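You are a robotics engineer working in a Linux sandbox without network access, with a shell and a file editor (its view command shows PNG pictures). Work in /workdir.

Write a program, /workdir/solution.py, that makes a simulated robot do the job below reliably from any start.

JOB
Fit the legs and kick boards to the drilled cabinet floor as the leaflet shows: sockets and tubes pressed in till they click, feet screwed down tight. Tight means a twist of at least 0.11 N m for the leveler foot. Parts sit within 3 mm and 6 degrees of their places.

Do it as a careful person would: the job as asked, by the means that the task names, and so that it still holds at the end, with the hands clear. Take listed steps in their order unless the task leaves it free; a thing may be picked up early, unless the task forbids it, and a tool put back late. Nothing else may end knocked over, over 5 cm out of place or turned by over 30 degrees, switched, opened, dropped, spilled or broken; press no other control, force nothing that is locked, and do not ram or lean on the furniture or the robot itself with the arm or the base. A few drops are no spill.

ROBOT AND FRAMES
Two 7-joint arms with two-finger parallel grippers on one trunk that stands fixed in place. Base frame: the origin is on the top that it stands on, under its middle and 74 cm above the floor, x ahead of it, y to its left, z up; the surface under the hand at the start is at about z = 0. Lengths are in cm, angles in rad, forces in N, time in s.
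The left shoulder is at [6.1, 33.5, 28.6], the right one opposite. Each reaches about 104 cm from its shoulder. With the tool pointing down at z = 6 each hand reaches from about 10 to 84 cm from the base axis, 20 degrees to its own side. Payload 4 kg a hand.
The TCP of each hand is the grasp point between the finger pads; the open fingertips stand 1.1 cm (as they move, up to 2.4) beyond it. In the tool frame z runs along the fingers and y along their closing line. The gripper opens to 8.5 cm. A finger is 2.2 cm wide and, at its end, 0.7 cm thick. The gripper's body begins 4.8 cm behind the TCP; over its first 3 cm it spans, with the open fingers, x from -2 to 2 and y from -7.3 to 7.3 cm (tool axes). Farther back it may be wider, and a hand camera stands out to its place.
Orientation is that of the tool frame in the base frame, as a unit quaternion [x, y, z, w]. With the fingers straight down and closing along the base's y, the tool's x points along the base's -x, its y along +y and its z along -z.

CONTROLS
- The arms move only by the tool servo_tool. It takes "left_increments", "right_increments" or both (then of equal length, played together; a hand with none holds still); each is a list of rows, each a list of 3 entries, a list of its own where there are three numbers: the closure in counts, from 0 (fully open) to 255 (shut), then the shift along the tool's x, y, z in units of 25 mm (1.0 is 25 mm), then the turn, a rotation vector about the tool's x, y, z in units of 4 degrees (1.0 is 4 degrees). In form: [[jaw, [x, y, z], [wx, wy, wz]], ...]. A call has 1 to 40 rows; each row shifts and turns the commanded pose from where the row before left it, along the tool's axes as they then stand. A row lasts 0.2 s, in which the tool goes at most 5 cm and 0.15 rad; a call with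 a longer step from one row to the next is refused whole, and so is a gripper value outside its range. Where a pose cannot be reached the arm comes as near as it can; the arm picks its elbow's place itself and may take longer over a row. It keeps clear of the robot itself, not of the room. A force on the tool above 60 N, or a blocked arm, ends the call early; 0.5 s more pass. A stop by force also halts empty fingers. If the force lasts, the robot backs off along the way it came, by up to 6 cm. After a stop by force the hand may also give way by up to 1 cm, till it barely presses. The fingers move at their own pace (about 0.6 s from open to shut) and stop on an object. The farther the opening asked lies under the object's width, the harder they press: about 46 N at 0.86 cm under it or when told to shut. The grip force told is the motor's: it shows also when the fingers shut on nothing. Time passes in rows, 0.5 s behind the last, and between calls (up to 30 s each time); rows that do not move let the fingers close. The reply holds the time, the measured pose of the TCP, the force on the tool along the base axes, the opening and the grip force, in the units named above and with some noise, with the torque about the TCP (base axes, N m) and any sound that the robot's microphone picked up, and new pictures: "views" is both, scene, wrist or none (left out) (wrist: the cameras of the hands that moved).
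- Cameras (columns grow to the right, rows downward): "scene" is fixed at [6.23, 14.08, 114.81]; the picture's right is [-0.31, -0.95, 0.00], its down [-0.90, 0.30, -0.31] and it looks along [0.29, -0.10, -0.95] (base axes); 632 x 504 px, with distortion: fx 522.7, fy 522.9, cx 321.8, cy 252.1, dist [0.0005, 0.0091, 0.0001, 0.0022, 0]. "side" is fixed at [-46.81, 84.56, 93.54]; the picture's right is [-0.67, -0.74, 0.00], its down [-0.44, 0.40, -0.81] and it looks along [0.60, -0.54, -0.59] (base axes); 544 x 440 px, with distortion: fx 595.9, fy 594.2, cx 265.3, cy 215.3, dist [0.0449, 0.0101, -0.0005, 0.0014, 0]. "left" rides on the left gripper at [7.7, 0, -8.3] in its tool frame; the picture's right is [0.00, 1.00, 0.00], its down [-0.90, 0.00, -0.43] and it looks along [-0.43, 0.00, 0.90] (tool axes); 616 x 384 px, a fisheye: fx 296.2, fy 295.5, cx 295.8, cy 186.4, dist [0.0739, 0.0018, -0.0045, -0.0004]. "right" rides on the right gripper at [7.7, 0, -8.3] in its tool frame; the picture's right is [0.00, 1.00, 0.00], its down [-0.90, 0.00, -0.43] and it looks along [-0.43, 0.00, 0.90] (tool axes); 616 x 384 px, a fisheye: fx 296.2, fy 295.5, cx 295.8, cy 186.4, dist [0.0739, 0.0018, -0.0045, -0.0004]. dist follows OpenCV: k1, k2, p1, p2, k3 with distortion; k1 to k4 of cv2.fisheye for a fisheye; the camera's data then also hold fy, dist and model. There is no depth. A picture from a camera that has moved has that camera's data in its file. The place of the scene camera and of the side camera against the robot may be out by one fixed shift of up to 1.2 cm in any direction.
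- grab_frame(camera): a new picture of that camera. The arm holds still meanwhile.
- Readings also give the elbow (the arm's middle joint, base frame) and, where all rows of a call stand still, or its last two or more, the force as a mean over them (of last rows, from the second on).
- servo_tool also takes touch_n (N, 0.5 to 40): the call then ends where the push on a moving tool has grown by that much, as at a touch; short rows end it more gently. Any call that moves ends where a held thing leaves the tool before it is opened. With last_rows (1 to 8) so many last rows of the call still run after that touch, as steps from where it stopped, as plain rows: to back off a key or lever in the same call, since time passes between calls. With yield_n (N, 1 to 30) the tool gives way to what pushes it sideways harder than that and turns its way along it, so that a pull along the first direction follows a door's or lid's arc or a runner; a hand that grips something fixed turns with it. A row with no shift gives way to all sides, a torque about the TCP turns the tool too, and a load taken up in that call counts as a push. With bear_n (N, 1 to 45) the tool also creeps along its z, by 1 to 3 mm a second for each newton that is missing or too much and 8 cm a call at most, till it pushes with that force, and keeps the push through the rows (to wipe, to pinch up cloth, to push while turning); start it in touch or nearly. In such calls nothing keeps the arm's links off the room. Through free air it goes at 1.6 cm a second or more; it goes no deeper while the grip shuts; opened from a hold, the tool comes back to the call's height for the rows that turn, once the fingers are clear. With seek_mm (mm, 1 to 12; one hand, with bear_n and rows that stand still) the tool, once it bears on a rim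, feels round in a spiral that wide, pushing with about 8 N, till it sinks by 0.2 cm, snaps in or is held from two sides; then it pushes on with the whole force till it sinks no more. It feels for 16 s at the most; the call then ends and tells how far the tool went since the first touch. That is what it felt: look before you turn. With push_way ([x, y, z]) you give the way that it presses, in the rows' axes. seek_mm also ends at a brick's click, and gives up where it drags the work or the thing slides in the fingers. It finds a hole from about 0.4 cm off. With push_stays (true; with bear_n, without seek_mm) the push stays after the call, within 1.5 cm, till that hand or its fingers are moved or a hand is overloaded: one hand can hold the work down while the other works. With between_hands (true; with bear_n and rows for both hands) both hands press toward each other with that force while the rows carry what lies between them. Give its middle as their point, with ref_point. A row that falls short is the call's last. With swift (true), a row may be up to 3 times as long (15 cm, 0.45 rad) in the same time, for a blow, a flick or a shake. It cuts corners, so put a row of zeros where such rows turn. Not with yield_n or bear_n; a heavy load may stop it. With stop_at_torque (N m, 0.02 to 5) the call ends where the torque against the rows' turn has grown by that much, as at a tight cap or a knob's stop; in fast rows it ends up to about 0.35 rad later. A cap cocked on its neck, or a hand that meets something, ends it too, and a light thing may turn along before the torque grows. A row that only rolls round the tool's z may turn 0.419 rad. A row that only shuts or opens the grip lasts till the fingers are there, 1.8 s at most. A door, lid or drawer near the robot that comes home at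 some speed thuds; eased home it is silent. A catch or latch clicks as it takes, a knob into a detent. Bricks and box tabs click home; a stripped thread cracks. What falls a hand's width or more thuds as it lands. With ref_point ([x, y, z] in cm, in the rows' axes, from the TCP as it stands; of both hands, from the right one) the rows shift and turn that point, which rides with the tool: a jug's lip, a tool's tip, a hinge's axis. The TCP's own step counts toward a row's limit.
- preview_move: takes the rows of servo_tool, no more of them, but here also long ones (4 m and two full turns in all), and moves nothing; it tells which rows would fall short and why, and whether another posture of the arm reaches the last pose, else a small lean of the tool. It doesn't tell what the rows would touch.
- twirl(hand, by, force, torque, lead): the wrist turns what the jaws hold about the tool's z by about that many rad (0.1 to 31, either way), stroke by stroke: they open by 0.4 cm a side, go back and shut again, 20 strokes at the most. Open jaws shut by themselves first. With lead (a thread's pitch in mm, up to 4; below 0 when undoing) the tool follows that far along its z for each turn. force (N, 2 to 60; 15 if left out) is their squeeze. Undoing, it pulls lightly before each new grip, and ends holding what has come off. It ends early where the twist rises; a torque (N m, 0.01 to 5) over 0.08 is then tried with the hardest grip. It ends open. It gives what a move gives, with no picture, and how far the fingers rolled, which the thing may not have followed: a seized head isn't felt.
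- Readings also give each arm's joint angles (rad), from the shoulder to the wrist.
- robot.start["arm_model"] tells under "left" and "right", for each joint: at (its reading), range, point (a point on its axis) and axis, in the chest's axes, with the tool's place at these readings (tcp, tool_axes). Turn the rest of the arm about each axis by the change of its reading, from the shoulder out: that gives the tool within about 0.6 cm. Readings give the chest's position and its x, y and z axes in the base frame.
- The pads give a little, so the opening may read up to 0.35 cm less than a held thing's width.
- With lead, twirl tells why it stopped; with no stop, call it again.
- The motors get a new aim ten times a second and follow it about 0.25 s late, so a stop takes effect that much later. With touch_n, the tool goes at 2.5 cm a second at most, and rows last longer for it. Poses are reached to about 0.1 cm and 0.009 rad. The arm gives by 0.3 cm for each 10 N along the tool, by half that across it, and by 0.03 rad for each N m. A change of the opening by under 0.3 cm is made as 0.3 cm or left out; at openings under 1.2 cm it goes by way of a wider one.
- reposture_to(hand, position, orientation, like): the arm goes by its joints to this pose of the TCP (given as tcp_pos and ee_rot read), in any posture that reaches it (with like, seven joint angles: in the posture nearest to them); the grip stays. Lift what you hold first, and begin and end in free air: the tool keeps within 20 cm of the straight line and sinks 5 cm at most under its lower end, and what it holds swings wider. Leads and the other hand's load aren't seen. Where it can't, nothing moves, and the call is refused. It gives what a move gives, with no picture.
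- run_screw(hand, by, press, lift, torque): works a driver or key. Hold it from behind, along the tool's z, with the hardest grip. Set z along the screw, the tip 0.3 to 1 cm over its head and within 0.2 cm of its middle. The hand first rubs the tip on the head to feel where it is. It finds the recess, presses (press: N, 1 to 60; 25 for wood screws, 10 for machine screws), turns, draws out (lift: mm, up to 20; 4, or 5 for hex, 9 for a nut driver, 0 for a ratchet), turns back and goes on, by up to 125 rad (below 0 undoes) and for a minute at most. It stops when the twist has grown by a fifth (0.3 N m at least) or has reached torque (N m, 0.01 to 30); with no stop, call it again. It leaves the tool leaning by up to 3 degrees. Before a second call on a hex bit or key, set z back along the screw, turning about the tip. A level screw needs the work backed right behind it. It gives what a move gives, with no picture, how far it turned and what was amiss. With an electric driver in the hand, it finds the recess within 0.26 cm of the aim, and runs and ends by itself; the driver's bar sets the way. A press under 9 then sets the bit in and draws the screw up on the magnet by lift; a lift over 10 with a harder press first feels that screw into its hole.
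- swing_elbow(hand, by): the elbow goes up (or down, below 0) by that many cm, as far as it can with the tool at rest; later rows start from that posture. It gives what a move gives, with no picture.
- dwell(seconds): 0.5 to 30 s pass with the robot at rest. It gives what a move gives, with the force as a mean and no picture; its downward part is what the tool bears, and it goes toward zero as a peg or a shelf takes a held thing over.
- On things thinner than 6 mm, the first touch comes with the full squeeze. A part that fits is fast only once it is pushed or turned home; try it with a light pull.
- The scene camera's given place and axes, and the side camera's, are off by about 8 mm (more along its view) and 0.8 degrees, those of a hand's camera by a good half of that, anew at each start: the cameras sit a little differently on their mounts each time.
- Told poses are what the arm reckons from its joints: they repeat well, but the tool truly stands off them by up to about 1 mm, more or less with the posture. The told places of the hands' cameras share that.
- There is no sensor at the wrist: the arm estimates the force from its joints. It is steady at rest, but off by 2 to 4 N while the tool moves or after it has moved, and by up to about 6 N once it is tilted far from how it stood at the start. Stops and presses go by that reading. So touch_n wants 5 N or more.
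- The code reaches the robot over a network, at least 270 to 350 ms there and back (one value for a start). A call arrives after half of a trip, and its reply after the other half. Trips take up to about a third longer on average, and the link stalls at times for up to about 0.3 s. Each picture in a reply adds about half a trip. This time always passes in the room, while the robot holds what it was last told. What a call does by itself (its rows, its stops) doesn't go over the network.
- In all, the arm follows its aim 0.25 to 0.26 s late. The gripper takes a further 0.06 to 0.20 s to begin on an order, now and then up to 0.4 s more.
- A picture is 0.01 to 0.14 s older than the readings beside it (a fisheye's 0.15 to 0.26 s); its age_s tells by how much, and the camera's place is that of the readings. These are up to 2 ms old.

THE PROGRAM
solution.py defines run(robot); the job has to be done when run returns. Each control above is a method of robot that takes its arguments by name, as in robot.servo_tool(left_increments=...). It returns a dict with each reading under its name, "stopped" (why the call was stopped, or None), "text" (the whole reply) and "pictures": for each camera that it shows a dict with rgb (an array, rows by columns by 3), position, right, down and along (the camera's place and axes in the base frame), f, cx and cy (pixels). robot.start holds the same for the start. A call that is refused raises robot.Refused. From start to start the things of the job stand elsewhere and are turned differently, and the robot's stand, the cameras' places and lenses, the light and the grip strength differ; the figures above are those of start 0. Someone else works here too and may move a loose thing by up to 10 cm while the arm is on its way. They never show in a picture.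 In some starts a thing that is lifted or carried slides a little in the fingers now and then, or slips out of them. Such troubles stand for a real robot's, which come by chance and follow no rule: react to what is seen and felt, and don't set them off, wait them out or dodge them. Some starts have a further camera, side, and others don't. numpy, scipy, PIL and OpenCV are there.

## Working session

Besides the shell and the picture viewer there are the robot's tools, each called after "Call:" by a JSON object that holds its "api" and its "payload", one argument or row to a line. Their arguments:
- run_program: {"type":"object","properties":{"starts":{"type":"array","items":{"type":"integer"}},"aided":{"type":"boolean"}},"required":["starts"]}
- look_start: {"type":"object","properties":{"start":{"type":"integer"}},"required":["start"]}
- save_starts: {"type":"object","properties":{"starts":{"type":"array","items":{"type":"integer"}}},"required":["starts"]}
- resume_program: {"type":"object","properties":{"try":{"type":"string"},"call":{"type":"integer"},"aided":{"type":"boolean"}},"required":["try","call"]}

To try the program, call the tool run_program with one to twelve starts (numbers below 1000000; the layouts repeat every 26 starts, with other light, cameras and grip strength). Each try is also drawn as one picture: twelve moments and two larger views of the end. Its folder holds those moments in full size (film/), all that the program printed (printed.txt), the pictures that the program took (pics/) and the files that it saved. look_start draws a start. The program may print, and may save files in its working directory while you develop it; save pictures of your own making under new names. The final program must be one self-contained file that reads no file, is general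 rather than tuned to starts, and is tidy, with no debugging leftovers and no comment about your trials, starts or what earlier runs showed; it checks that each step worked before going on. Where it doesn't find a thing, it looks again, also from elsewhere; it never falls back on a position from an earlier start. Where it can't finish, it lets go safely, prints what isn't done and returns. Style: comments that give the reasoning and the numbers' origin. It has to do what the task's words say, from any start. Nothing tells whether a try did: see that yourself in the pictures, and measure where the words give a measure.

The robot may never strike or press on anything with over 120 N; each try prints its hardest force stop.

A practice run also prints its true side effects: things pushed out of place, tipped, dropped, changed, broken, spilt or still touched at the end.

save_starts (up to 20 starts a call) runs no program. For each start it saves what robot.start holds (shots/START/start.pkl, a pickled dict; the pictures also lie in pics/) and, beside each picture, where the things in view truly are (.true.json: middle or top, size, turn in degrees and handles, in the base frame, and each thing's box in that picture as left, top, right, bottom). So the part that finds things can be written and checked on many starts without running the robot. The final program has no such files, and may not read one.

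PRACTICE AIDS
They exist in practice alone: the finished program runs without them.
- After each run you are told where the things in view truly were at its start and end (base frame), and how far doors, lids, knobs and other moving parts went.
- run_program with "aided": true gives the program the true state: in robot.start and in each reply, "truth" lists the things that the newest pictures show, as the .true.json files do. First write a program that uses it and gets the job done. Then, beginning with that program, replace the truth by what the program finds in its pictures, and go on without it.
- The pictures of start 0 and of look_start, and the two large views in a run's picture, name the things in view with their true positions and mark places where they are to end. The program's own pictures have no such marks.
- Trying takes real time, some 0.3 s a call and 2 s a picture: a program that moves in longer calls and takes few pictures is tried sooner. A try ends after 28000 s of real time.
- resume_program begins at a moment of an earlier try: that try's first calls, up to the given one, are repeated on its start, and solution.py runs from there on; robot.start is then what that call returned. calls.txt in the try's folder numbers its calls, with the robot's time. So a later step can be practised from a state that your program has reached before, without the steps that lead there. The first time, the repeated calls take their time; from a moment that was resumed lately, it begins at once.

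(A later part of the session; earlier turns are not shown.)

```bash
cd /workdir && cat src/p4_motion.py src/p5_plan.py
```

```text
# ======================================================================== moving an arm

class Setback(Exception):
    """A step went otherwise than planned; the job looks again and tries anew."""


STILL = [0.0, 0.0, 0.0]
ELBOW_ROOM = 0.12                    # joints are planned this far from their ends
WAY_GAP = 2.5                        # free moves keep this far from all that is known


class Arm:
    """One arm: its readings, its moves, and the ways that it can take between solids."""

    def __init__(self, robot, side):
        self.robot, self.side, self.chain = robot, side, Chain(robot.start, side)
        self.mount = np.eye(4)       # the camera's true pose in the frame of its told one
        self.opening = FULL_OPENING  # as last asked for
        self.load = None             # the thing in the fingers ...
        self.hold = None             # ... and its pose in the tool frame
        self.clicks = 0              # how many clicks have been heard in its moves
        self.dice = np.random.default_rng(0)
        # Parked, the hand hangs 43 cm up and well out to its own side.
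        self.parked = np.array([0.9 if side == "left" else -0.9, -0.1, 0, 1.55, 0, 1.6, 0]) * self.chain.signs
        self.read(robot.start)
        self.aim = self.tool

    # ---------------------------------------------------------------- calls to the robot

    def read(self, reply):
        self.tool = shift(reply[f"{self.side}_tcp_pos"])
        self.tool[:3, :3] = Rotation.from_quat(reply[f"{self.side}_ee_rot"]).as_matrix()
        self.q = np.array(reply[f"{self.side}_joint angles"])
        self.width = reply[f"{self.side}_gripper_width"]
        self.stopped, self.rolled = reply.get("stopped"), reply.get("fingers rolled", 0.0)
        self.clicks += any(line.startswith("heard") and "snap" in line for line in reply.get("text", "").splitlines())
        if self.load:
            self.load.pose = self.tool @ self.hold

    def call(self, control, aim, **arguments):
        """Run a control that is meant to end at the aim.

        Rows add to the commanded pose, which the tool follows to 0.1 cm; after a stop or a push
        the robot goes on from where the tool stands.
        """
        try:
            self.read(getattr(self.robot, control)(**arguments))
        except self.robot.Refused as refusal:
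            raise Setback(f"the {self.side} arm refuses a move: {refusal}") from None
        distance, angle = apart(aim, self.tool)
        self.aim = aim if not self.stopped and distance < 0.25 and angle < 0.02 else self.tool
        if self.load and self.width < 0.6:
            kind, self.load.lost, self.load = self.load.kind, True, None
            raise Setback(f"a {kind} has slipped out of the fingers")

    def rows(self, steps, **options):
        """Play steps (poses, each in the frame of the one before) with the opening last asked for."""
        jaw = round(255 * (1 - self.opening / FULL_OPENING))
        for first in range(0, len(steps), 40):
            aim, rows = self.aim, []
            for step in steps[first:first + 40]:
                aim = aim @ step
                rows.append([jaw, (place(step) / 2.5).tolist(),
                             (Rotation.from_matrix(step[:3, :3]).as_rotvec() / (4 * DEG)).tolist()])
            self.call("servo_tool", aim, **{f"{self.side}_increments": rows}, **options)
            if self.stopped:
                break

    def line(self, goal, pace=2.5, **options):
        """Go straight to a pose, by `pace` cm a row; true if nothing stopped the tool."""
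        for _ in range(2):           # the first move after a hard push falls up to 2.4 cm short
            distance, angle = apart(self.aim, goal)
            count = max(1, math.ceil(distance / pace), math.ceil(angle / 0.12))
            poses = [between(self.aim, goal, i / count) for i in range(count + 1)]
            self.rows([inv(a) @ b for a, b in zip(poses, poses[1:])], **options)
            if self.stopped or apart(self.tool, goal)[0] < 0.3:
                break
        return not self.stopped

    def exactly(self, goal):
        """Go to a pose, and once more where the servo leaves more over than it mostly does."""
        self.line(goal, 1.5)
        distance, angle = apart(self.tool, goal)
        if not self.stopped and (distance > 0.12 or angle > 0.012):
            self.line(goal @ inv(self.tool) @ self.aim)

    def rise(self, by, pace=2.0, **options):
        return self.line(shift(by * Z) @ self.aim, pace, **options)

    def bear(self, force, rows, **options):
        """Push straight down with a force, for so many rows."""
        self.rows([np.eye(4)] * rows, bear_n=force, push_way=(-self.tool[2, :3]).tolist(), **options)
        self.aim = self.tool

    def fingers(self, opening):
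        self.opening = opening
        self.rows([np.eye(4)])

    def twirl(self, by, torque):
        """Screw what is between the fingers down; true if the twist has risen to the torque."""
        self.call("twirl", self.tool, hand=self.side, by=by, torque=torque, lead=10 * PITCH)
        self.aim, self.opening = self.tool, self.width
        return "twist" in (self.stopped or "")

    def repose(self, q):
        """Go by the joints, in two legs where the robot would refuse the whole way or has done so.

        It wants the tool near the straight line, and finds no posture where the wrist is straight.
        """
        postures = np.linspace(self.q, q, 15)
        way = place(self.chain.forward(postures)[0])
        along = unit(way[-1] - way[0])
        aside = way - way[0] - np.clip((way - way[0]) @ along, 0, length(way[-1] - way[0]))[:, None] * along
        if length(aside).max() < 16 and way[:, 2].min() > min(way[0, 2], way[-1, 2]) - 3.5:
            goal = self.chain.forward(q)[0]
            try:
                self.call("reposture_to", goal, hand=self.side, position=place(goal).tolist(),
                          orientation=Rotation.from_matrix(goal[:3, :3]).as_quat().tolist(), like=q.tolist())
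            except Setback:
                if np.abs(q - self.q).max() < 0.4:
                    raise
            else:
                if self.stopped:
                    raise Setback(f"the {self.side} arm was stopped on its way: {self.stopped}")
                return
        self.repose(max(postures[[7, 5, 9, 3, 11]], key=lambda middle: min(abs(middle[5]), 0.3)))
        self.repose(q)

    # ---------------------------------------------------------------- room for the arm

    def hand_balls(self, opening=None):
        opening = self.width if opening is None else opening
        return np.vstack([pad_balls(opening), body_balls(opening)])

    def balls(self):
        """Middles and radii of the balls that cover the whole arm as it stands."""
        (links, radii), hand = self.chain.link_balls(self.q), self.hand_balls()
        return np.vstack([links, carry(self.tool, hand[:, :3])]), np.concatenate([radii, hand[:, 3]])

    def solids(self, q):
        """The arm in a posture, as an obstacle to the other one."""
        (links, radii), hand, tool = self.chain.link_balls(q), body_balls(FULL_OPENING), self.chain.forward(q)[0]
        middles, radii = np.vstack([links, carry(tool, hand[:, :3])]), np.concatenate([radii, hand[:, 3]])
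        tip = place(tool @ shift([0, 0, -3]))
        return [Solid(shift(middle), np.full(3, radius), True)
                for middle, radius in [*zip(middles[radii > 2.9], radii[radii > 2.9]), (tip, 7.5)]]

    def link_gaps(self, q, solids):
        """The links' gap from the solids, the table and, from the elbow on, the arm's own column."""
        middles, radii = self.chain.link_balls(q)
        return np.minimum.reduce([gaps(middles[:, 2:], radii[2:], solids),
                                  gaps(middles[:, 5:], radii[5:], COLUMNS[self.side]),
                                  (middles[..., 2] - radii).min(1)])

    def hand_gaps(self, tools, hand, solids):
        """The gap of balls that ride with the tool from the solids, the table and the arm's column."""
        middles = carry(tools, hand[:, :3])
        return np.minimum(gaps(middles, hand[:, 3], solids + COLUMNS[self.side] + [self.shoulder()]),
                          (middles[..., 2] - hand[:, 3]).min(1))

    def shoulder(self):
        return Solid(shift([*self.chain.points[0, :2], 30]), np.array([7.0, 7.0, 7.0]), True)

    def postures(self, tools, solids, start=None):
        """For each tool pose the best joints and their cost (infinite where there are none).

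        Dear are: a long way from `start`, a joint near its end, a straight wrist or elbow (where
        the joints race), a wrist bent backward (the way there leads through the straight one),
        a leaning elbow, and links close to something.
        """
        q = self.chain.postures(tools)
        with np.errstate(invalid="ignore"):
            room, bend = self.chain.room(q), np.minimum(np.abs(q[..., 5]), q[..., 3])
            way = np.abs(q - (self.q if start is None else start)) * [1, 1, 1, 1, 1, 1, 0.5]
            cost = (0.4 * way.max(-1) + 3 * np.maximum(0.4 - room, 0) + 4 * np.maximum(0.6 - bend, 0)
                    + 2.5 * (q[..., 5] < 0) + 0.3 * np.abs(q[..., 2]))
            cost = np.where((room > ELBOW_ROOM) & (bend > 0.25), cost, np.inf)
        some = np.isfinite(cost)
        if some.any():
            gap = self.link_gaps(q[some], solids)
            cost[some] += np.where(gap > 1.0, 0.5 * (3 - gap), np.inf)
        rows, best = np.arange(len(q)), cost.argmin(1)
        return q[rows, best], cost[rows, best]

    def track(self, q, goal, solids):
        """The joints after a straight move of the tool from posture q, or None if it is not to be made."""
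        start = self.chain.forward(q)[0]
        distance, angle = apart(start, goal)
        way = [q]
        for share in np.linspace(0, 1, 2 + int(distance / 2 + angle / 0.1))[1:]:
            way.append(self.chain.follow(way[-1], between(start, goal, share)))
        way = np.array(way)
        if (apart(self.chain.forward(way[-1])[0], goal)[0] < 0.05 and self.chain.room(way).min() > 0.05
                and np.abs(np.diff(way, axis=0)).max() < 0.35 and self.link_gaps(way, solids).min() > 0.5):
            return way[-1]
        return None

    def route(self, goal, solids):
        """Corners of a free way through joint space from here to the goal posture, or None.

        The corners are drawn from the two ends lifted straight up and from random postures between
        them; the shortest chain is checked leg by leg until one is free.
        """
        hand = self.hand_balls()
        if self.load:
            hand = np.vstack([hand, np.c_[carry(self.hold, balls(self.load.kind)),
                                          np.zeros(len(balls(self.load.kind)))]])

        def gap(q):
            tools = self.chain.forward(q)[0]
            lowest = (carry(tools, hand[:, :3])[..., 2] - hand[:, 3]).min(1)
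            return np.minimum(self.link_gaps(q, solids), self.hand_gaps(tools, hand, solids)), lowest

        nodes = [self.q, goal]
        for q in (self.q, goal):
            for _ in range(4):
                q = self.chain.follow(q, shift([0, 0, 6]) @ self.chain.forward(q)[0], 5)
                nodes.append(q)
        share = self.dice.random((80, 1))
        nodes += list(nodes[3] + share * (nodes[7] - nodes[3]) + self.dice.normal(0, 0.3, (80, 7)))
        nodes = np.array(nodes)
        clear, lowest = gap(nodes)
        # Ends that are near something excuse a way as near; low flat things are flown over in any case.
        least, floor = min(WAY_GAP, *(clear[:2] - 0.3)), min(10, *(lowest[:2] - 1))
        good = (clear > least) & (lowest > floor) & (self.chain.room(nodes) > 0.05) & (np.abs(nodes[:, 5]) > 0.25)
        good[:2] = True
        nodes = nodes[good]
        swing = np.abs(nodes[:, None] - nodes).max(-1)
        # A halt costs as much as 0.4 rad. A load is best carried low, where a fall does it no harm.
        cost = swing + 0.4 + (0.02 * (lowest[good, None] + lowest[good]) if self.load else 0)
        checked = set()
        for _ in range(150):
            total, before = dijkstra(cost, indices=1, return_predecessors=True)
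            if not np.isfinite(total[0]):
                break
            way = [0]
            while way[-1] != 1:
                way.append(before[way[-1]])
            for a, b in zip(way, way[1:]):
                if (a, b) not in checked:
                    clear, lowest = gap(np.linspace(nodes[a], nodes[b], 3 + int(swing[a, b] / 0.025)))
                    if clear.min() < least or lowest.min() < floor:
                        cost[a, b] = cost[b, a] = np.inf
                        break
                    checked.add((a, b))
            else:
                return nodes[way[1:]]
        return None

    def travel(self, goal, solids):
        """Take a free way to the goal posture."""
        way = self.route(goal, solids)
        if way is None:
            raise Setback(f"the {self.side} arm finds no free way")
        for q in way:
            self.repose(q)


# ======================================================================== choosing grips

# A grip: tool poses in the part's frame (all round the axis for a round part), the part's width
# there, what speaks against it, and whether it is firm and upright enough to fit the part with.
Grip = collections.namedtuple("Grip", "tools width cost fits")
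Stand = collections.namedtuple("Stand", "cost tool q opening")      # one of those poses as an arm can take it
Plan = collections.namedtuple("Plan", "cost arm part grip pick goal put")
LIFT = 7.0                           # parts are approached from, and lifted to, this far above
PICK_PLAYS, PUT_PLAYS = (2.6, 1.4, 0.8), (1.4, 0.8)     # how much wider than a part the fingers open


def grip(point, width, spins, pitch, bite, cost, fits=True, aside=0.0):
    """Fingers round a point of the part, pitched by degrees, their tips `bite` cm past the point."""
    tool = turn(Y, pitch * DEG) @ DOWN @ shift([aside, 0, bite - tip_reach(width)])
    return Grip(shift(point) @ turn(Z, np.multiply(spins, DEG)) @ tool, width, cost, fits)


@functools.cache
def grips(kind):
    """The ways to hold a kind, the best first."""
    around, both, found = np.arange(0, 360, 15), (-1, 1), []
    if kind == "socket":             # by the collar, the fingertips just short of the flange
        found.append(grip([0, 0, 2.9], 3.7, around, 0, 1.05, 0))
        found += [grip([0, 0, 3.3], 3.7, around, s * pitch, 0.9, 0.5 + pitch / 40)
                  for pitch in (10, 20, 35) for s in both]
    elif kind == "foot":             # by the pad's rim; in the rack the tips cannot go under it
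        found += [grip([0, 0, 2.7], 4.8, around, 0, bite, 1.1 - bite) for bite in (1.1, 0.65)]
        found += [grip([0, 0, 2.7], 4.8, around, s * pitch, 0.4, 1 + pitch / 40)
                  for pitch in (10, 20, 35) for s in both]
        found += [grip([0, 0, 2.7], 4.8, around, 0, 0.4, 3, False, 0.7 * s) for s in both]
    elif kind == "tube":
        found += [grip([0, 0, 6.6], 2.8, around, pitch, 1.5, abs(pitch) / 40) for pitch in (0, -25, 25)]
        # Lying, its axis is 1.4 over the table, and a fingertip's corner may go 1.15 under the axis.
        # Beside a rack (1.4 or 1.8 high) it can only be pinched from above its widest part.
        for pitch, s, z, under in itertools.product(range(45, 136, 15), both, (5.4, 7.6, 1.8), (1.15, 0.6, -0.2, -0.6)):
            if under > 0 or pitch == 90:
                bite = (under - 1.1 * abs(math.cos(pitch * DEG))) / math.sin(pitch * DEG)
                found.append(grip([0, 0, z], 2.8, around, s * pitch, bite,
                                  0.5 + abs(z - 5.4) / 3 + 2 * (1.15 - under), pitch <= 60 and z > 5 and under > 1))
    elif kind == "connector":        # by its top, best with the camera before a channel
        found += [grip([0.4, 0.4, z], 2.6, [spin], pitch, 1.2, abs(pitch) / 40 + z - 8.4 + 0.5 * (spin < 180))
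                  for spin in (0, 90, 180, 270) for pitch in (0, -20, 20, -40, 40) for z in (8.4, 8.8)]
    else:                            # boards: across the upper edge, best over the middle
        found += [grip([x, 0, 7.0], 1.2, [spin], pitch, bite, abs(pitch) / 40 + abs(x) / 4 + 1.6 - bite)
                  for spin in (0, 180) for x in (0, -3, 3, -6, 6) for pitch in (0, -20, 20, -40, 40)
                  for bite in (1.6, 0.0)]
    return sorted(found, key=lambda way: way.cost)


def held(arm):
    """The grip that an arm has on its load."""
    spins = np.arange(0, 360 if arm.load.kind in ROUND else 1, 15) * DEG
    return Grip(turn(Z, spins) @ inv(arm.hold), arm.width, 0, True)


def levelled(thing):
    """A thing's pose; a round one is turned about its axis till its y lies level."""
    up = thing.pose[2, :2]
    if thing.kind not in ROUND or length(up) < 0.01:
        return thing.pose
    return thing.pose @ turn(Z, math.atan2(up[1], up[0]))


def stand(arm, grip, thing, solids, plays, start=None):
    """The best way for an arm to stand in a grip at a thing, or None.

    The hand must get there from above with its fingers open by one of the plays, the first for choice.
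    """
    tools = levelled(thing) @ grip.tools
    tools = tools[(tools[:, 2, 2] < -0.3) & (np.abs(tools[:, 2, 1]) < 0.55)]
    near = [solid for solid in solids if solid.distance(thing.middle()[None])[0] < 30]
    if len(tools):
        tools = tools[arm.hand_gaps(tools, pad_balls(grip.width), near) > 0.1]
    if not len(tools):
        return None
    ways = (shift(np.outer([0, 1.5, 3, 5, LIFT], Z))[:, None] @ tools).reshape(-1, 4, 4)

    def gap(hand, solids):
        return arm.hand_gaps(ways, hand, solids).reshape(5, -1).min(0)

    cost, openings = np.full((2, len(tools)), np.inf)
    for i, opening in enumerate(np.minimum(grip.width + np.array(plays), FULL_OPENING)):
        if np.isinf(cost).any():
            body = gap(body_balls(opening), near)
            free = (np.isinf(cost) & (body > 0.25) & (gap(pad_balls(opening + 0.2), near) > 0.1)
                    & (gap(arm.hand_balls(opening), thing.solids()) > 0))
            cost[free], openings[free] = 0.5 * i + 0.6 * np.maximum(1.8 - body[free], 0), opening
    tools, cost, openings = (values[np.isfinite(cost)] for values in (tools, cost, openings))
    if not len(tools):
        return None
    q, posture_cost = arm.postures(tools, solids, start)
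    cost += posture_cost + 1.5 * (1 + tools[:, 2, 2]) + 4 * np.abs(tools[:, 2, 1])      # best upright and level
    for tool in thing.tried:         # a stand that has failed, or its mirror image, would fail again
        cost += 3 * ((length(place(tools) - place(tool)) < 1.5) & (np.abs(tools[:, :3, 1] @ tool[:3, 1]) > 0.9)
                     & (tools[:, :3, 2] @ tool[:3, 2] > 0.98))
    for i in np.argsort(cost)[:3]:
        if np.isfinite(cost[i]) and arm.track(q[i], shift([0, 0, LIFT]) @ tools[i], solids) is not None:
            return Stand(cost[i], tools[i], q[i], openings[i])
    return None


class Planner:
    """Finds the arm and the grip that bring a part to a goal, while all else stays as it is."""

    def __init__(self, arms, solids):
        """solids(arm, part) gives what is in an arm's way besides that part."""
        self.arms, self.solids, self.stands = arms, functools.cache(solids), {}

    def stand(self, arm, way, thing, part, plays):
        key = arm, id(way), thing, part, plays
        if key not in self.stands:
            self.stands[key] = stand(arm, way, thing, self.solids(arm, part), plays)
        return self.stands[key]

    def best(self, part, start, goals, fitting):
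        """The best plan that takes the part from a start to one of the goals (all things of its kind)."""
        best = None
        for way in grips(part.kind):
            if best and best.cost < way.cost + 2:       # picking and putting hardly ever cost less
                break
            for arm in self.arms if way.fits or not fitting else ():
                pick = self.stand(arm, way, start, part, PICK_PLAYS)
                for goal in goals if pick else ():
                    put = self.stand(arm, way, goal, part, PUT_PLAYS)
                    if put and (not best or way.cost + pick.cost + put.cost < best.cost):
                        best = Plan(way.cost + pick.cost + put.cost, arm, part, way, pick, goal, put)
        return best

    def smoothed(self, plan):
        """The plan with its two postures as much alike as may be, so that the load swings little."""
        solids = self.solids(plan.arm, plan.part)
        put = stand(plan.arm, plan.grip, plan.goal, solids, PUT_PLAYS, plan.pick.q) or plan.put
        pick = stand(plan.arm, plan.grip, plan.part, solids, PICK_PLAYS, put.q) or plan.pick
        return plan._replace(pick=pick, put=put)

    def direct(self, parts, seats):
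        """The best plan that fits one of the parts in one of the seats, or None."""
        found = [self.best(part, part, seats, True) for part in parts]
        return min(filter(None, found), key=lambda plan: plan.cost, default=None)

    def staged(self, part, seats, spots):
        """The best plan that sets a part down on one of the spots so that it can be fitted from there."""
        kind, found = part.kind, []
        for tilt in (0,) if kind != "tube" else (0, 90) if part.checked else (90,):
            for spot in spots:
                goals = [Thing(kind, pose) for pose in
                         spun(shift(spot) @ resting(kind, tilt), kind, 8 if tilt or kind not in ROUND else 1)]
                others = self.solids(self.arms[0], part)
                for goal in goals:
                    points = carry(goal.pose, balls(kind))
                    if gaps(points[None, points[:, 2] > spot[2] + 1], 0, others)[0] > 0.9:
                        first = self.best(part, part, [goal], False)
                        second = first and self.best(part, goal, seats, True)
                        if second:
                            found.append(first._replace(cost=first.cost + second.cost + tilt / 45))
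                if len(found) > 2:
                    break
        return min(found, key=lambda plan: plan.cost, default=None)
```

```bash
cd /workdir && cat src/p6_bench.py
```

```text
# ======================================================================== keeping track of the bench

def camera_on(point, bearing, slant, distance):
    """A camera that looks at a point, leaning toward the bearing by `slant` degrees (below 0: away)."""
    return (flat(*point[:2], bearing, point[2]) @ turn(Y, -slant * DEG) @ turn(X, math.pi)
            @ turn(Z, math.pi / 2) @ shift([0, 0, -distance]))


class Bench:
    """What is where, as the hand cameras have seen it."""

    def __init__(self, robot):
        self.robot = robot
        self.arms = [Arm(robot, "left"), Arm(robot, "right")]
        self.floor, self.furniture, self.parts = None, [], []
        # What is in the way but has no model. At first that is all up to the leaflet's height.
        self.blocks = [box(22, 120, -120, 120, 0, 29)]
        self.bare = None             # a map of where the table is bare
        self.focus = None            # the thing last worked on

    def other(self, arm):
        return self.arms[arm is self.arms[0]]

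    def fitted(self, kind=None):
        return [part for part in self.parts if part.seat is not None and kind in (None, part.kind)]

    def loose(self, kind):
        return [part for part in self.parts if part.seat is None and part.kind == kind]

    def things(self, *but):
        return [thing for thing in (self.floor, *self.furniture, *self.parts) if thing and thing not in but]

    def obstacles(self, arm, part=None, parked=False):
        other = self.other(arm)
        return (POST + COLUMNS[other.side] + other.solids(other.parked if parked else other.q)
                + self.blocks + solids_of(self.things(part, arm.load)))

    def cover(self, *but):
        return hiding(self.things(*but))

    def park(self, arm):
        if np.abs(arm.q - arm.parked).max() > 0.2:
            arm.travel(arm.parked, self.obstacles(arm))

    def go(self, arm, q):
        self.park(self.other(arm))
        arm.travel(q, self.obstacles(arm))

    # ---------------------------------------------------------------- looking

    def look(self, arm):
        return View(self.robot.grab_frame(camera=arm.side)["pictures"][arm.side], arm, self.arms)

    def look_from(self, arms, cameras):
        """A list with a picture from the handiest of the camera poses (the first for choice), if any can be had."""
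        tools, ways = np.array(cameras) @ inv(CAMERA), []
        for arm in arms:
            solids = self.obstacles(arm, parked=True)
            q, cost = arm.postures(tools, solids)
            cost[arm.hand_gaps(tools, arm.hand_balls(), solids) < 2] = np.inf
            ways += [(cost[i] + i / len(cost), arm, q[i]) for i in np.flatnonzero(np.isfinite(cost))]
        for _, arm, q in sorted(ways, key=lambda way: way[0])[:3]:
            self.park(self.other(arm))
            if arm.route(q, self.obstacles(arm)) is not None:
                self.go(arm, q)
                return [self.look(arm)]
        return []

    def sweep(self, arm, astray=0):
        """Four pictures from 45 cm that cover an arm's half of the bench; `astray` cm off the usual places."""
        side, views = 1 if arm.side == "left" else -1, []
        for x, y, bearing in ((27, 54, 150), (38, 42, 10), (42, 12, -30), (16, 12, -110)):
            eye = [x, side * y, 45] + astray * arm.dice.uniform([-1, -1, -1], [1, 1, 0])
            views += self.look_from([arm], [camera_on(eye, side * (bearing + more) * DEG, slant, 0)
                                            for slant in (0, 10) for more in (0, -20, 20)])
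        return views

    def look_over(self, point):
        """Two pictures of a place on the table from 38 cm, with the hand turned differently."""
        views = []
        for bearing in (0, 120):
            views += self.look_from(self.arms, [camera_on(point * [1, 1, 0], (bearing + more) * DEG, slant, 38)
                                                for slant in (0, -15, 15) for more in (0, 30, -30, 180, 210, 150)])
        return views

    def circle(self, arm):
        """Three pictures of the floor with the hand turned differently, which tell how its camera sits."""
        middle, views = place(self.floor.pose @ shift([0, 0, FLOOR_TOP])), []
        bearing = math.atan2(*(middle - arm.chain.points[0])[1::-1])
        for aside in (-75, 0, 75):
            views += self.look_from([arm], [camera_on(middle, bearing + (aside + more) * DEG, 0, 40) @ shift([0, 3, 0])
                                            for more in (0, 15, -15, 30, -30)])
        return views

    def survey(self):
        """Look over the whole bench, calibrate both hand cameras on the floor, and find everything."""
        for arm in self.arms:        # up and back first: the hands may start just over the leaflet
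            back = unit((arm.chain.points[0] - place(arm.tool)) * [1, 1, 0])
            arm.line(shift(6 * back + max(0, 35 - arm.tool[2, 3]) * Z) @ arm.tool, 4)
        views, unset = [], []
        for astray, arm in itertools.product((0, 8), self.arms[::-1]):
            views += self.sweep(arm, astray)
            unset.append(arm)
            while unset and self.find_floor(views):
                views += self.circle(unset.pop())
            if arm is self.arms[0] and self.find_floor(views):
                break
        else:
            raise Setback("the cabinet floor is not to be seen")
        self.find_furniture(views)
        self.blocks = []
        self.find_parts(views)

    def find_floor(self, views):
        """Find the cabinet floor wherever it lies, if it shows; its front is the side with the blue label."""
        mounts, found = {arm: arm.mount for arm in self.arms}, []
        for pose in guesses("floor", np.eye(4), np.arange(0, 180, 5) * DEG, views, [], 2):
            floor = Thing("floor", pose)
            for reach in (14, 5):
                score = fit(floor, views, [], [2, 2, 0, 0, 0, 0.1], reach=reach, mounts=self.arms)
            found.append((score, floor, [arm.mount for arm in self.arms]))
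            for arm in self.arms:
                arm.mount = mounts[arm]
        score, floor, mounts = max(found, key=lambda find: find[0], default=(0, None, None))
        if score < (0.3 if self.fitted() else 0.4):
            return False
        for arm, mount in zip(self.arms, mounts):
            arm.mount = mount
        self.floor = self.floor or Thing("floor", floor.pose)

        def likeness(pose):
            self.move_floor(pose)
            label = carry(pose, [(x, y, FLOOR_TOP) for x in range(-2, 6) for y in (-8, -7, -6, -5)])
            return (shade(label, views, [], lambda view: view.tint("label"))
                    + support([edges(part, view, self.cover(part), 3) for part in self.fitted() for view in views]))

        self.move_floor(max(spun(floor.pose, "floor", 2), key=likeness))
        return True

    def find_furniture(self, views):
        """The racks, and the leaflets of this bench and the next."""
        self.furniture = []
        for kind, yaws, count, flips in (("racks", range(0, 180, 5), 1, 2), ("leaflet", range(-75, 76, 5), 3, 1)):
            for pose in guesses(kind, np.eye(4), np.multiply(yaws, DEG), views, [], count):
                things = [Thing(kind, pose) for pose in spun(pose, kind, flips)]
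                for thing, reach in itertools.product(things, (14, 6)):
                    thing.score = fit(thing, views, [], [3, 3, 0, 0, 0, 0.15], reach=reach)
                best = max(things, key=lambda thing: thing.score)
                if best.score > 0.45:
                    self.furniture.append(best)

    def find_parts(self, views):
        """Find the parts that are not known yet."""
        for kinds in (BOARDS, ("connector", *ROUND)):
            wanted = [kind for kind in kinds for _ in range(len(SEATS[kind]) - len(self.loose(kind) + self.fitted(kind)))]
            found = search(wanted, views, self.things()) if wanted else []
            self.parts += found
            for part, view in itertools.product(found, views):
                if part.kind == "tube" and unit(place(view.pose) - part.middle()) @ part.pose[:3, 2] > 0.7:
                    self.read_ends(part, view)
        if self.bare is None:
            self.bare = evidence("table", views, [], [0])[0] - evidence("racks", views, [], [1])[0]

    def follow_floor(self, views):
        """Find the floor, with what is fitted to it, near where it was; true if it is there.

        The fit is free to take up the arm's own error, so that it holds for this hand as it stands.
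        """
        floor, riders = self.floor, self.fitted()
        known = flat(*place(floor.pose)[:2], heading(floor.pose))
        for reach, spread in ((8, 0.3), (20, 1.5), (45, 3.0)):
            self.move_floor(known)
            floor.score = fit(floor, views, self.cover(floor, *riders),
                              [spread, spread, 0.1, 0.003, 0.003, spread / 25], reach=reach, riders=riders)
            if floor.score > 0.45:
                return True
        self.move_floor(known)
        return False

    def check_floor(self, arm):
        """Take a picture from where a hand stands, by which the floor is found anew."""
        view = self.look(arm)
        if not self.follow_floor([view]):
            self.focus, self.floor.lost = self.floor, True
            raise Setback("the cabinet floor is not where it was")
        return view

    def move_floor(self, pose):
        change = pose @ inv(self.floor.pose)
        for thing in (self.floor, *self.fitted()):
            thing.pose = change @ thing.pose

    def shown(self, thing, views):
        """Those of the views that would show most of a thing where it is thought to be."""
        points, cover = carry(thing.pose, balls(thing.kind)), self.cover(thing, *self.fitted())
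        return [view for view in best_views(thing, views, cover)
                if view.shows(points, cover).mean() > 0.7 and length(place(view.pose) - thing.middle()) < 60]

    def review(self, point):
        """Look again at a place, and over the whole bench if something is still missing then."""
        views = self.look_over(point)
        for wider in (False, True):
            if wider:
                views += self.sweep(self.arms[1], 8) + self.sweep(self.arms[0], 8)
            if self.shown(self.floor, views) or self.floor.lost:
                self.floor.lost = not self.follow_floor(views) and not self.find_floor(views)
            for part in [part for part in self.parts if part.seat is None]:
                seen = self.shown(part, views)
                if len(seen) > 1 and all(arm.load is not part for arm in self.arms) and not self.refit_part(part, seen):
                    self.parts.remove(part)
            self.find_parts(views)
            if not self.floor.lost and len(self.parts) == sum(map(len, SEATS.values())):
                return
        if self.floor.lost:
            raise Setback("the cabinet floor is not to be seen")

    def over_seat(self, part, views):
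        """How far a fitted part stands over its seat; None if it is not there."""
        seat, cover, found = self.floor.pose @ part.seat, self.cover(part), []
        play = 0.04 if part.kind in ROUND else 0.1
        for up in np.arange(0, PROUD.get(part.kind, 0.6) + 0.1, 0.6):
            part.pose = shift(up * Z) @ seat
            found.append((fit(part, views, cover, [play, play, 0.3, 0.01, 0.01, 0.02]), part.pose))
        part.score, part.pose = max(found, key=lambda find: find[0])
        return part.pose[2, 3] - seat[2, 3] if part.score > 0.25 else None

    def refit_part(self, part, views):
        """Find a loose part near where it was, in pictures from close by; true if it is there."""
        cover = self.cover(part)
        found = settle(part.kind, [part.pose], views, cover, 8)
        if found.score < 0.55:
            found = max(found, settle(part.kind, variants(found), views, cover, 8), key=lambda thing: thing.score)
        part.score = found.score
        if found.score < 0.25:
            return False
        part.pose = found.pose
        if part.kind == "tube":
            self.read_ends(part, views[0])
        return True

    def read_ends(self, tube, view):
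        """Add what a picture tells of which end of a tube is open; its pose has that end at the top.

        Seen at a slant, a bore darkens by 0.16 or more from its far lip toward the eye, whatever the
        light; the closed end by 0.04 at most.
        """
        ring, cover = turn(Z, np.arange(12) * math.pi / 6)[:, :3, 0], self.cover(tube)
        for sign, shown in ((1, tube.pose), (-1, tube.pose @ END_OVER)):
            eye = carry(inv(shown), [place(view.pose)])[0] - 9.1 * Z
            end = shown @ flat(0, 0, math.atan2(eye[1], eye[0]), 9.1)
            if (unit(eye)[2] > 0.45 and view.shows(carry(end, 1.1 * ring), cover).mean() > 0.9
                    and shade(carry(end, 0.9 * ring), [view], [], lambda view: view.tint("table")) < 0.05):
                light = [shade(carry(end, [(x, y, 0) for y in (-0.3, 0, 0.3)]), [view], [], lambda view: view.light)
                         for x in (0.6, 0.3, 0, -0.3, -0.6, -0.8, -1.0)]
                tube.bore += sign * (22 / length(eye)) ** 2 * np.clip(max(light[3:]) - min(light[:3]) - 0.12, -0.12, 0.4)
        if tube.bore < 0:
            tube.pose = tube.pose @ END_OVER
        tube.bore = min(abs(tube.bore), 0.4)         # a picture from the hand that holds it can overrule all

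    def check_ends(self, tube):
        """Look at the ends of a tube, as far as a hand camera gets to see them, till they are known."""
        ring = turn(Z, np.arange(8) * math.pi / 4)[:, :3, 0]
        for ends, turns in (((1, 0), (0, -20, 20, -35, 35)), ((1,), (20, -20, 0, 35, -35)), ((0,), (-20, 20, 0, -35, 35))):
            if tube.checked:
                return
            self.focus, cover, cameras = tube, self.cover(tube) + POST, []
            for slant, more, distance, end in itertools.product((50, 40, 33), turns, (22, 30, 17), ends):
                out = tube.pose[:3, 2] * (2 * end - 1)
                rim = carry(tube.pose, 1.2 * ring + 9.1 * end * Z)
                camera = camera_on(rim.mean(0), math.atan2(out[1], out[0]) + more * DEG, -slant, distance)
                if -camera[:3, 2] @ out > 0.5 and not any(solid.hides(place(camera), rim).any() for solid in cover):
                    cameras.append(camera)
            views = self.look_from(self.arms, cameras) if cameras else []
            if views and not self.refit_part(tube, views):
                self.parts.remove(tube)
                raise Setback("a tube is not where it was")


END_OVER = shift([0, 0, 9.1]) @ turn(Y, math.pi)
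```

```bash
cd /workdir && cat src/p7_job.py
```

```text
# ======================================================================== the job

# The leaflet's fifth step has both the short board and the connector. The board goes first: its clips
# then have only the tubes to find, and the connector slides down over the two boards' ends.
ORDER = ("socket", "tube", "long board", "short board", "connector", "foot")
TOUCH = 6                            # the force reading is off by up to 4 N while the tool moves
# A twist of 0.1 N m leaves a foot 12 degrees short of the end of its thread and 0.22 brings it there;
# much more only turns the loose floor on the table.
SNUG, TIGHT = 0.1, 0.25


class Job(Bench):
    """The leaflet's steps."""

    def run(self):
        try:
            self.survey()
            self.assemble()
            self.inspect()
        except Setback as trouble:
            print(f"Giving up: {trouble}.")
        self.finish()

    def missing(self, kind):
        return len(SEATS[kind]) - sum(part.home for part in self.fitted(kind))

    def assemble(self):
        """Fit one kind after another, looking again after each setback, till a part takes too many steps."""
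        troubled = False
        for kind in ORDER:
            steps = collections.Counter()            # by the number of parts still missing
            while self.missing(kind):
                steps[self.missing(kind)] += 1
                if steps[self.missing(kind)] > 12:
                    raise Setback(f"a {kind} cannot be fitted")
                try:
                    if troubled:
                        self.recover()
                    troubled = False
                    self.step(kind)
                except Setback as trouble:
                    print(f"Setback: {trouble}.")
                    troubled = True

    def step(self, kind):
        """Do the next thing toward fitting a kind."""
        for arm in self.arms:
            if arm.load:
                return self.carry_on(arm)
        for part in self.fitted():
            if not part.home:
                return self.screw(part) if part.kind == "foot" else self.press(part)
        for tube in self.loose("tube") if kind == "tube" else ():
            self.check_ends(tube)
        plan = self.choose(kind)
        if self.fetch(plan):
            if plan.goal.seat is None:
                self.set_down(plan.arm, plan.goal, plan.put)
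            else:
                self.insert(plan.arm, plan.goal.seat, plan.put)

    def inspect(self):
        """Look at the finished work, and tell of what does not show in its place."""
        views = self.look_over(place(self.floor.pose))
        if not self.follow_floor(views):
            raise Setback("the finished work is not to be seen")
        for part in self.fitted():
            over = 0 if part.kind in ("socket", "tube") else self.over_seat(part, views)
            if over is None or over > 0.3:
                print(f"A {part.kind} does not show in its place.")

    def finish(self):
        """Put down what is still held, take the hands clear, and tell what is not done."""
        for arm in self.arms:
            for action in (self.back_off, self.put_away, self.park):
                try:
                    action(arm)
                except Setback as trouble:
                    print(f"In clearing up: {trouble}.")
        left = [f"{self.missing(kind)} x {kind}" for kind in ORDER if self.missing(kind)]
        print(f"Not fitted: {', '.join(left)}." if left else "All parts are fitted.")

    # ---------------------------------------------------------------- planning

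    def seats(self, kind):
        """The free seats of a kind, as things in the poses in which they are let go."""
        free = [seat for seat in SEATS[kind] if not any(part.seat is seat for part in self.parts)]
        return [Thing(kind, self.floor.pose @ seat @ shift(PROUD.get(kind, 0) * Z), seat) for seat in free]

    def spots(self, part):
        """Places to set a part down: the floor's middle, and bare table in good reach."""
        cells = CELLS[::6, ::6].reshape(-1, 2)
        points = np.c_[cells, np.ones(len(cells))]
        room = np.min([solid.distance(points) for solid in
                       solids_of(self.things(part)) + POST + COLUMNS["left"] + COLUMNS["right"]], 0)
        bare = cv2.erode(self.bare, np.ones((19, 19)))[::6, ::6].ravel() > 0.5
        # With the fingers down, a hand reaches from 28 to 70 cm from its shoulder's axis.
        out = np.array([length(cells - arm.chain.points[0, :2]) for arm in self.arms])
        reach = np.minimum(np.minimum(out - 30, 66 - out), 5).clip(-10)
        worth = np.minimum(room, 10) + reach.max(0) + 0.3 * reach.min(0) - length(points - part.middle()) / 20
        worth[~bare | (room < 5)] = -np.inf
        spots = [place(self.floor.pose @ shift([0, 0, FLOOR_TOP]))]
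        while len(spots) < 7 and np.isfinite(worth.max()):
            spots.append(points[worth.argmax()] * [1, 1, 0])
            worth[length(points - spots[-1]) < 12] = -np.inf
        return spots

    def planner(self):
        return Planner(self.arms, lambda arm, part: self.obstacles(arm, part, parked=True))

    def choose(self, kind):
        planner, parts, seats = self.planner(), self.loose(kind), self.seats(kind)
        plan = planner.direct([part for part in parts if part.checked], seats)
        for part in parts:
            plan = plan or planner.staged(part, seats, self.spots(part))
        if not plan:
            raise Setback(f"no hand gets at a {kind}")
        return planner.smoothed(plan)

    def above(self, arm, stand, by):
        """The posture with the tool that far over a stand."""
        q = stand.q
        for share in (0.25, 0.5, 0.75, 1):
            q = arm.chain.follow(q, shift(share * by * Z) @ stand.tool, 4)
        return q

    # ---------------------------------------------------------------- picking up and setting down

    def fetch(self, plan):
        """Pick a part up, after a look at it from close by; false if that calls for a new plan."""
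        arm, part = plan.arm, plan.part
        self.focus = part
        arm.fingers(plan.pick.opening)
        self.go(arm, self.above(arm, plan.pick, LIFT))
        before = part.pose
        if not self.refit_part(part, [self.look(arm)]):
            self.parts.remove(part)
            raise Setback(f"a {part.kind} is not where it was")
        # A round part's spin about its own axis means nothing.
        moved = swung(before, part.pose, part.kind) if part.kind in ROUND else part.pose @ inv(before)
        tool = moved @ plan.pick.tool
        distance, angle = apart(tool, plan.pick.tool)
        if distance > 1.0 or angle > 10 * DEG or not (part.checked or plan.goal.seat is None):
            return False
        arm.exactly(shift(3.5 * Z) @ tool)
        part.tried.append(tool)
        if not arm.rise(-3.5, 0.5, touch_n=TOUCH + 2):
            raise Setback(f"the hand met something on its way to a {part.kind}")
        arm.fingers(0)
        if abs(arm.width - plan.grip.width + 0.1) > 0.4:
            arm.fingers(plan.pick.opening)
            raise Setback(f"the fingers missed a {part.kind}")
        # Closing, the fingers bring the part to their middle and square with their pads.
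        arm.load, arm.hold = part, centred(inv(arm.tool) @ part.pose, inv(tool) @ part.pose, part.kind)
        part.offered = 0
        arm.rise(LIFT)
        return True

    def refit_load(self, arm, view):
        """See how the load sits in the fingers: nearly as it was taken, unless it has clearly slid or turned.

        Left free, the fit trades depth and pitch against each other by 0.2 cm and 3 degrees.
        """
        part, cover, found = arm.load, self.cover(arm.load), []
        for slide, pitch, reach, doubt in ((0.05, 0.012, 8, 0), (0.5, 0.1, 12, 0.12), (1.0, 0.3, 30, 0.15)):
            part.pose = arm.tool @ arm.hold
            score = fit(part, [view], cover, [0.1 + slide, 0.08, slide, 0.01, pitch, 0.01], arm.tool, reach)
            found.append((score - doubt, part.pose))
        part.score, part.pose = max(found, key=lambda find: find[0])
        checked = part.checked
        if part.kind == "tube":
            self.read_ends(part, view)
        arm.hold = inv(arm.tool) @ part.pose
        if checked and not part.checked:
            raise Setback("a tube seems to be the wrong way round")

    def tool_for(self, arm, goal):
        """The tool pose that has the load at a goal."""
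        if arm.load.kind in ROUND:
            return swung(arm.load.pose, goal, arm.load.kind) @ arm.tool
        return goal @ inv(arm.hold)

    def set_down(self, arm, goal, stand):
        self.go(arm, self.above(arm, stand, 4))
        self.refit_load(arm, self.look(arm))
        arm.line(shift(1.0 * Z) @ self.tool_for(arm, goal.pose), 1.0, touch_n=TOUCH + 2)
        arm.rise(-1.5, 0.1, touch_n=TOUCH)
        self.let_go(arm, stand.opening)

    def let_go(self, arm, opening):
        arm.load = None
        arm.fingers(opening)
        arm.rise(LIFT)

    # ---------------------------------------------------------------- fitting

    def target(self, kind, seat, view):
        """Where a part is to go, by a picture of the place: the connector where the boards truly meet."""
        pose = self.floor.pose @ seat
        if kind == "connector":
            boards = [board for board in self.fitted() if board.kind in BOARDS]
            for board in boards:
                fit(board, [view], self.cover(board), [0.1, 0.1, 0.02, 0.003, 0, 0.01], reach=4)
            normals = np.array([board.pose[:2, 1] for board in boards])
            pose[:2, 3] = np.linalg.solve(normals, (normals * [place(board.pose)[:2] for board in boards]).sum(1))
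            for board in boards:     # a channel has 0.1 cm of play each way, of which a board's end may take some
                along = carry(inv(board.pose), [place(pose)])[0, 0]
                gap = abs(along) - SHAPES[board.kind][0].half[0] - 0.9
                pose[:3, 3] += board.pose[:3, 0] * np.sign(along) * max(0.1 - gap, 0) / 2
        return pose

    def probe(self, arm, tool, start, end):
        """Feel downward from `start` over a tool pose to `end` over it; gives how far over it the tool stops."""
        arm.exactly(shift(start * Z) @ tool)
        arm.line(shift(end * Z) @ tool, 0.15, touch_n=TOUCH)
        return arm.tool[2, 3] - tool[2, 3]

    def enter(self, arm, seat):
        """Bring the load into the mouth of its seat; gives the tool pose that has it home.

        Where it lands on the rim, it is lifted, looked at again and tried a little to one side after
        another: dragged over the rim, a long part would turn between the fingers.
        """
        kind, entry = arm.load.kind, ENTRY[arm.load.kind]
        ring, limit = turn(Z, np.array([0, 2, 4, 1, 3, 5]) * math.pi / 3)[:, :3, 0], entry - 0.4
        for i, aside in enumerate((0 * Z, 0 * Z, *(0.13 * ring), *(0.27 * ring))):
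            view = self.check_floor(arm)
            self.refit_load(arm, view)
            tool = shift(aside) @ self.tool_for(arm, self.target(kind, seat, view))
            if kind == "foot" and i == 0:
                # Its stem sinks only 0.3 cm, so the rim's height is felt first, off to the side of a
                # finger, where the touch cannot tilt the foot.
                limit = self.probe(arm, tool @ shift(1.2 * Y), entry + 0.5, entry - 0.5) - 0.15
                arm.rise(0.7)
            if self.probe(arm, tool, entry + 0.5, entry - 1.0) < limit:
                return tool
            arm.rise(0.7)
        raise Setback(f"a {kind} does not go in")

    def insert(self, arm, seat, stand):
        """Bring the load to its seat, and home as far as that goes with the grip that it is held in."""
        part = self.focus = arm.load
        proud, clicks = PROUD.get(part.kind, 0), arm.clicks
        part.offered += 1
        self.go(arm, self.above(arm, stand, ENTRY[part.kind] - proud + 2))
        tool = self.enter(arm, seat)
        if not arm.stopped:
            arm.line(shift((proud - 0.4 * (part.kind != "connector")) * Z) @ tool, 0.4, touch_n=TOUCH + 2)
        if part.kind in ("socket", "tube"):
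            self.click_in(arm, clicks)
            part.home = True
        elif arm.tool[2, 3] - tool[2, 3] > proud + 0.3:
            arm.bear(12, 8)
        part.seat, part.pose = seat, shift(proud * (part.kind == "foot") * Z) @ self.floor.pose @ seat
        self.let_go(arm, stand.opening)
        view = self.check_floor(arm)
        if not part.home:
            part.home = self.confirm(part, view) < 0.15 and part.kind != "foot"

    def click_in(self, arm, clicks):
        """Push the load down harder and harder till one more click is heard; it takes up to 45 N."""
        for force in (35, 45):
            if arm.clicks == clicks:
                arm.bear(force, 5)
        if arm.clicks == clicks:     # the reading may flatter: the arm gives 1.7 cm at about 55 N
            start = arm.aim
            arm.rise(-1.7, 0.15)
            arm.line(start)
        if arm.clicks == clicks:
            raise Setback(f"a {arm.load.kind} does not click")

    def confirm(self, part, view):
        """How far a part that has been put in its place stands over its seat."""
        over = self.over_seat(part, [view])
        if over is None:
            part.lost = True
            raise Setback(f"a {part.kind} has not stayed in its place")
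        return over

    def reach_for(self, part, ways, plays):
        """Bring the handier hand over a fitted part, for one of the grips; gives the arm and its tool pose there."""
        self.focus = part
        stands = [(stand(arm, way, part, self.obstacles(arm, part, parked=True), plays), arm)
                  for way in ways for arm in self.arms]
        if not any(found for found, _ in stands):
            raise Setback(f"no hand gets at a {part.kind}")
        found, arm = min((pair for pair in stands if pair[0]), key=lambda pair: pair[0].cost)
        arm.fingers(found.opening)
        self.go(arm, self.above(arm, found, 5))
        before = part.middle()
        self.confirm(part, self.check_floor(arm))
        return arm, shift(part.middle() - before) @ found.tool

    def press(self, part):
        """Push a board or the connector down with shut fingertips, which also feel how high it stands."""
        ways = [grip([0, 0, 10], 0, np.arange(0, 360, 30), pitch, 0, 0) for pitch in (0, -25, 25)]
        arm, tool = self.reach_for(part, ways, (0,))
        self.probe(arm, tool, 1.0, -4.0)
        arm.bear(20, 8)
        tips = pad_balls(arm.width)
        over = (carry(arm.tool, tips[:, :3])[:, 2] - tips[:, 3]).min() - FLOOR_TOP - height(part.kind)
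        arm.rise(LIFT)
        if over > 0.25:
            raise Setback(f"a {part.kind} does not go down")
        part.home, part.pose = True, self.floor.pose @ part.seat

    def screw(self, foot):
        """Screw down a foot that lies on its tube, with the tool on its axis and the fingertips over the boards."""
        arm, tool = self.reach_for(foot, [grip([0, 0, 2.7], 4.8, np.arange(0, 360, 15), 0, 0.65, 0)], PUT_PLAYS)
        if self.probe(arm, tool, 2.5, 0) > 0.3:
            raise Setback("the hand met something on its way to a foot")
        # Run down gently, since the end of the thread comes at speed, and only then pull tight. A call
        # lasts a minute at most; the thread's three turns are 19 rad.
        left, torque, tight = 23.0, SNUG, False
        while left > 0.5 and not tight:
            risen = arm.twirl(left, torque)
            left -= max(abs(arm.rolled), 0.5)
            tight, torque = risen and torque == TIGHT, TIGHT if risen else SNUG
        arm.rise(LIFT)
        foot.pose = self.floor.pose @ foot.seat
        if self.confirm(foot, self.check_floor(arm)) > 0.25 or not tight:
            raise Setback("a foot is not screwed down")
        foot.home = True

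    # ---------------------------------------------------------------- after a setback

    def back_off(self, arm):
        if arm.tool[2, 3] < 30:
            arm.rise(LIFT)

    def recover(self):
        """Get the hands clear, then see how things stand."""
        for arm in self.arms:
            self.back_off(arm)
        self.parts = [part for part in self.parts if not part.lost]
        self.review(self.focus.middle())

    def carry_on(self, arm):
        """Bring a part that is still in the fingers to a seat once more, or else put it away."""
        part, way, planner = arm.load, held(arm), self.planner()
        found = [(planner.stand(arm, way, goal, part, PUT_PLAYS), goal.seat) for goal in self.seats(part.kind)]
        found = [pair for pair in found if pair[0]]
        if not found or not part.checked or part.offered > 1:
            return self.put_away(arm)
        put, seat = min(found, key=lambda pair: pair[0].cost)
        self.insert(arm, seat, put)

    def put_away(self, arm):
        """Set the load, if any, down anywhere that the hand can as it holds it."""
        if not arm.load:
            return
        part, way, planner = arm.load, held(arm), self.planner()
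        for spot in self.spots(part)[1:]:
            for tilt in (90, 0, 180) if part.kind == "tube" else (0,):
                for pose in spun(shift(spot) @ resting(part.kind, tilt), part.kind, 8):
                    goal = Thing(part.kind, pose)
                    put = planner.stand(arm, way, goal, part, PUT_PLAYS)
                    if put:
                        return self.set_down(arm, goal, put)
        raise Setback(f"there is no place to set a {part.kind} down")


def swung(before, after, kind):
    """The least motion that brings a round part's axis and middle from one pose to another."""
    axis = np.cross(before[:3, 2], after[:3, 2])
    swing = turn(unit(axis), math.atan2(length(axis), before[:3, 2] @ after[:3, 2]))
    return shift(Thing(kind, after).middle()) @ swing @ shift(-Thing(kind, before).middle())


def centred(measured, planned, kind):
    """A part's pose in the tool frame: along the pads as measured, across them as planned."""
    change = measured @ inv(planned)
    pitch = Rotation.from_matrix(change[:3, :3]).as_rotvec()[1]
    return shift(place(change) * [1, 0, 1]) @ turn(Y, pitch) @ planned


def run(robot):
    Job(robot).run()
```

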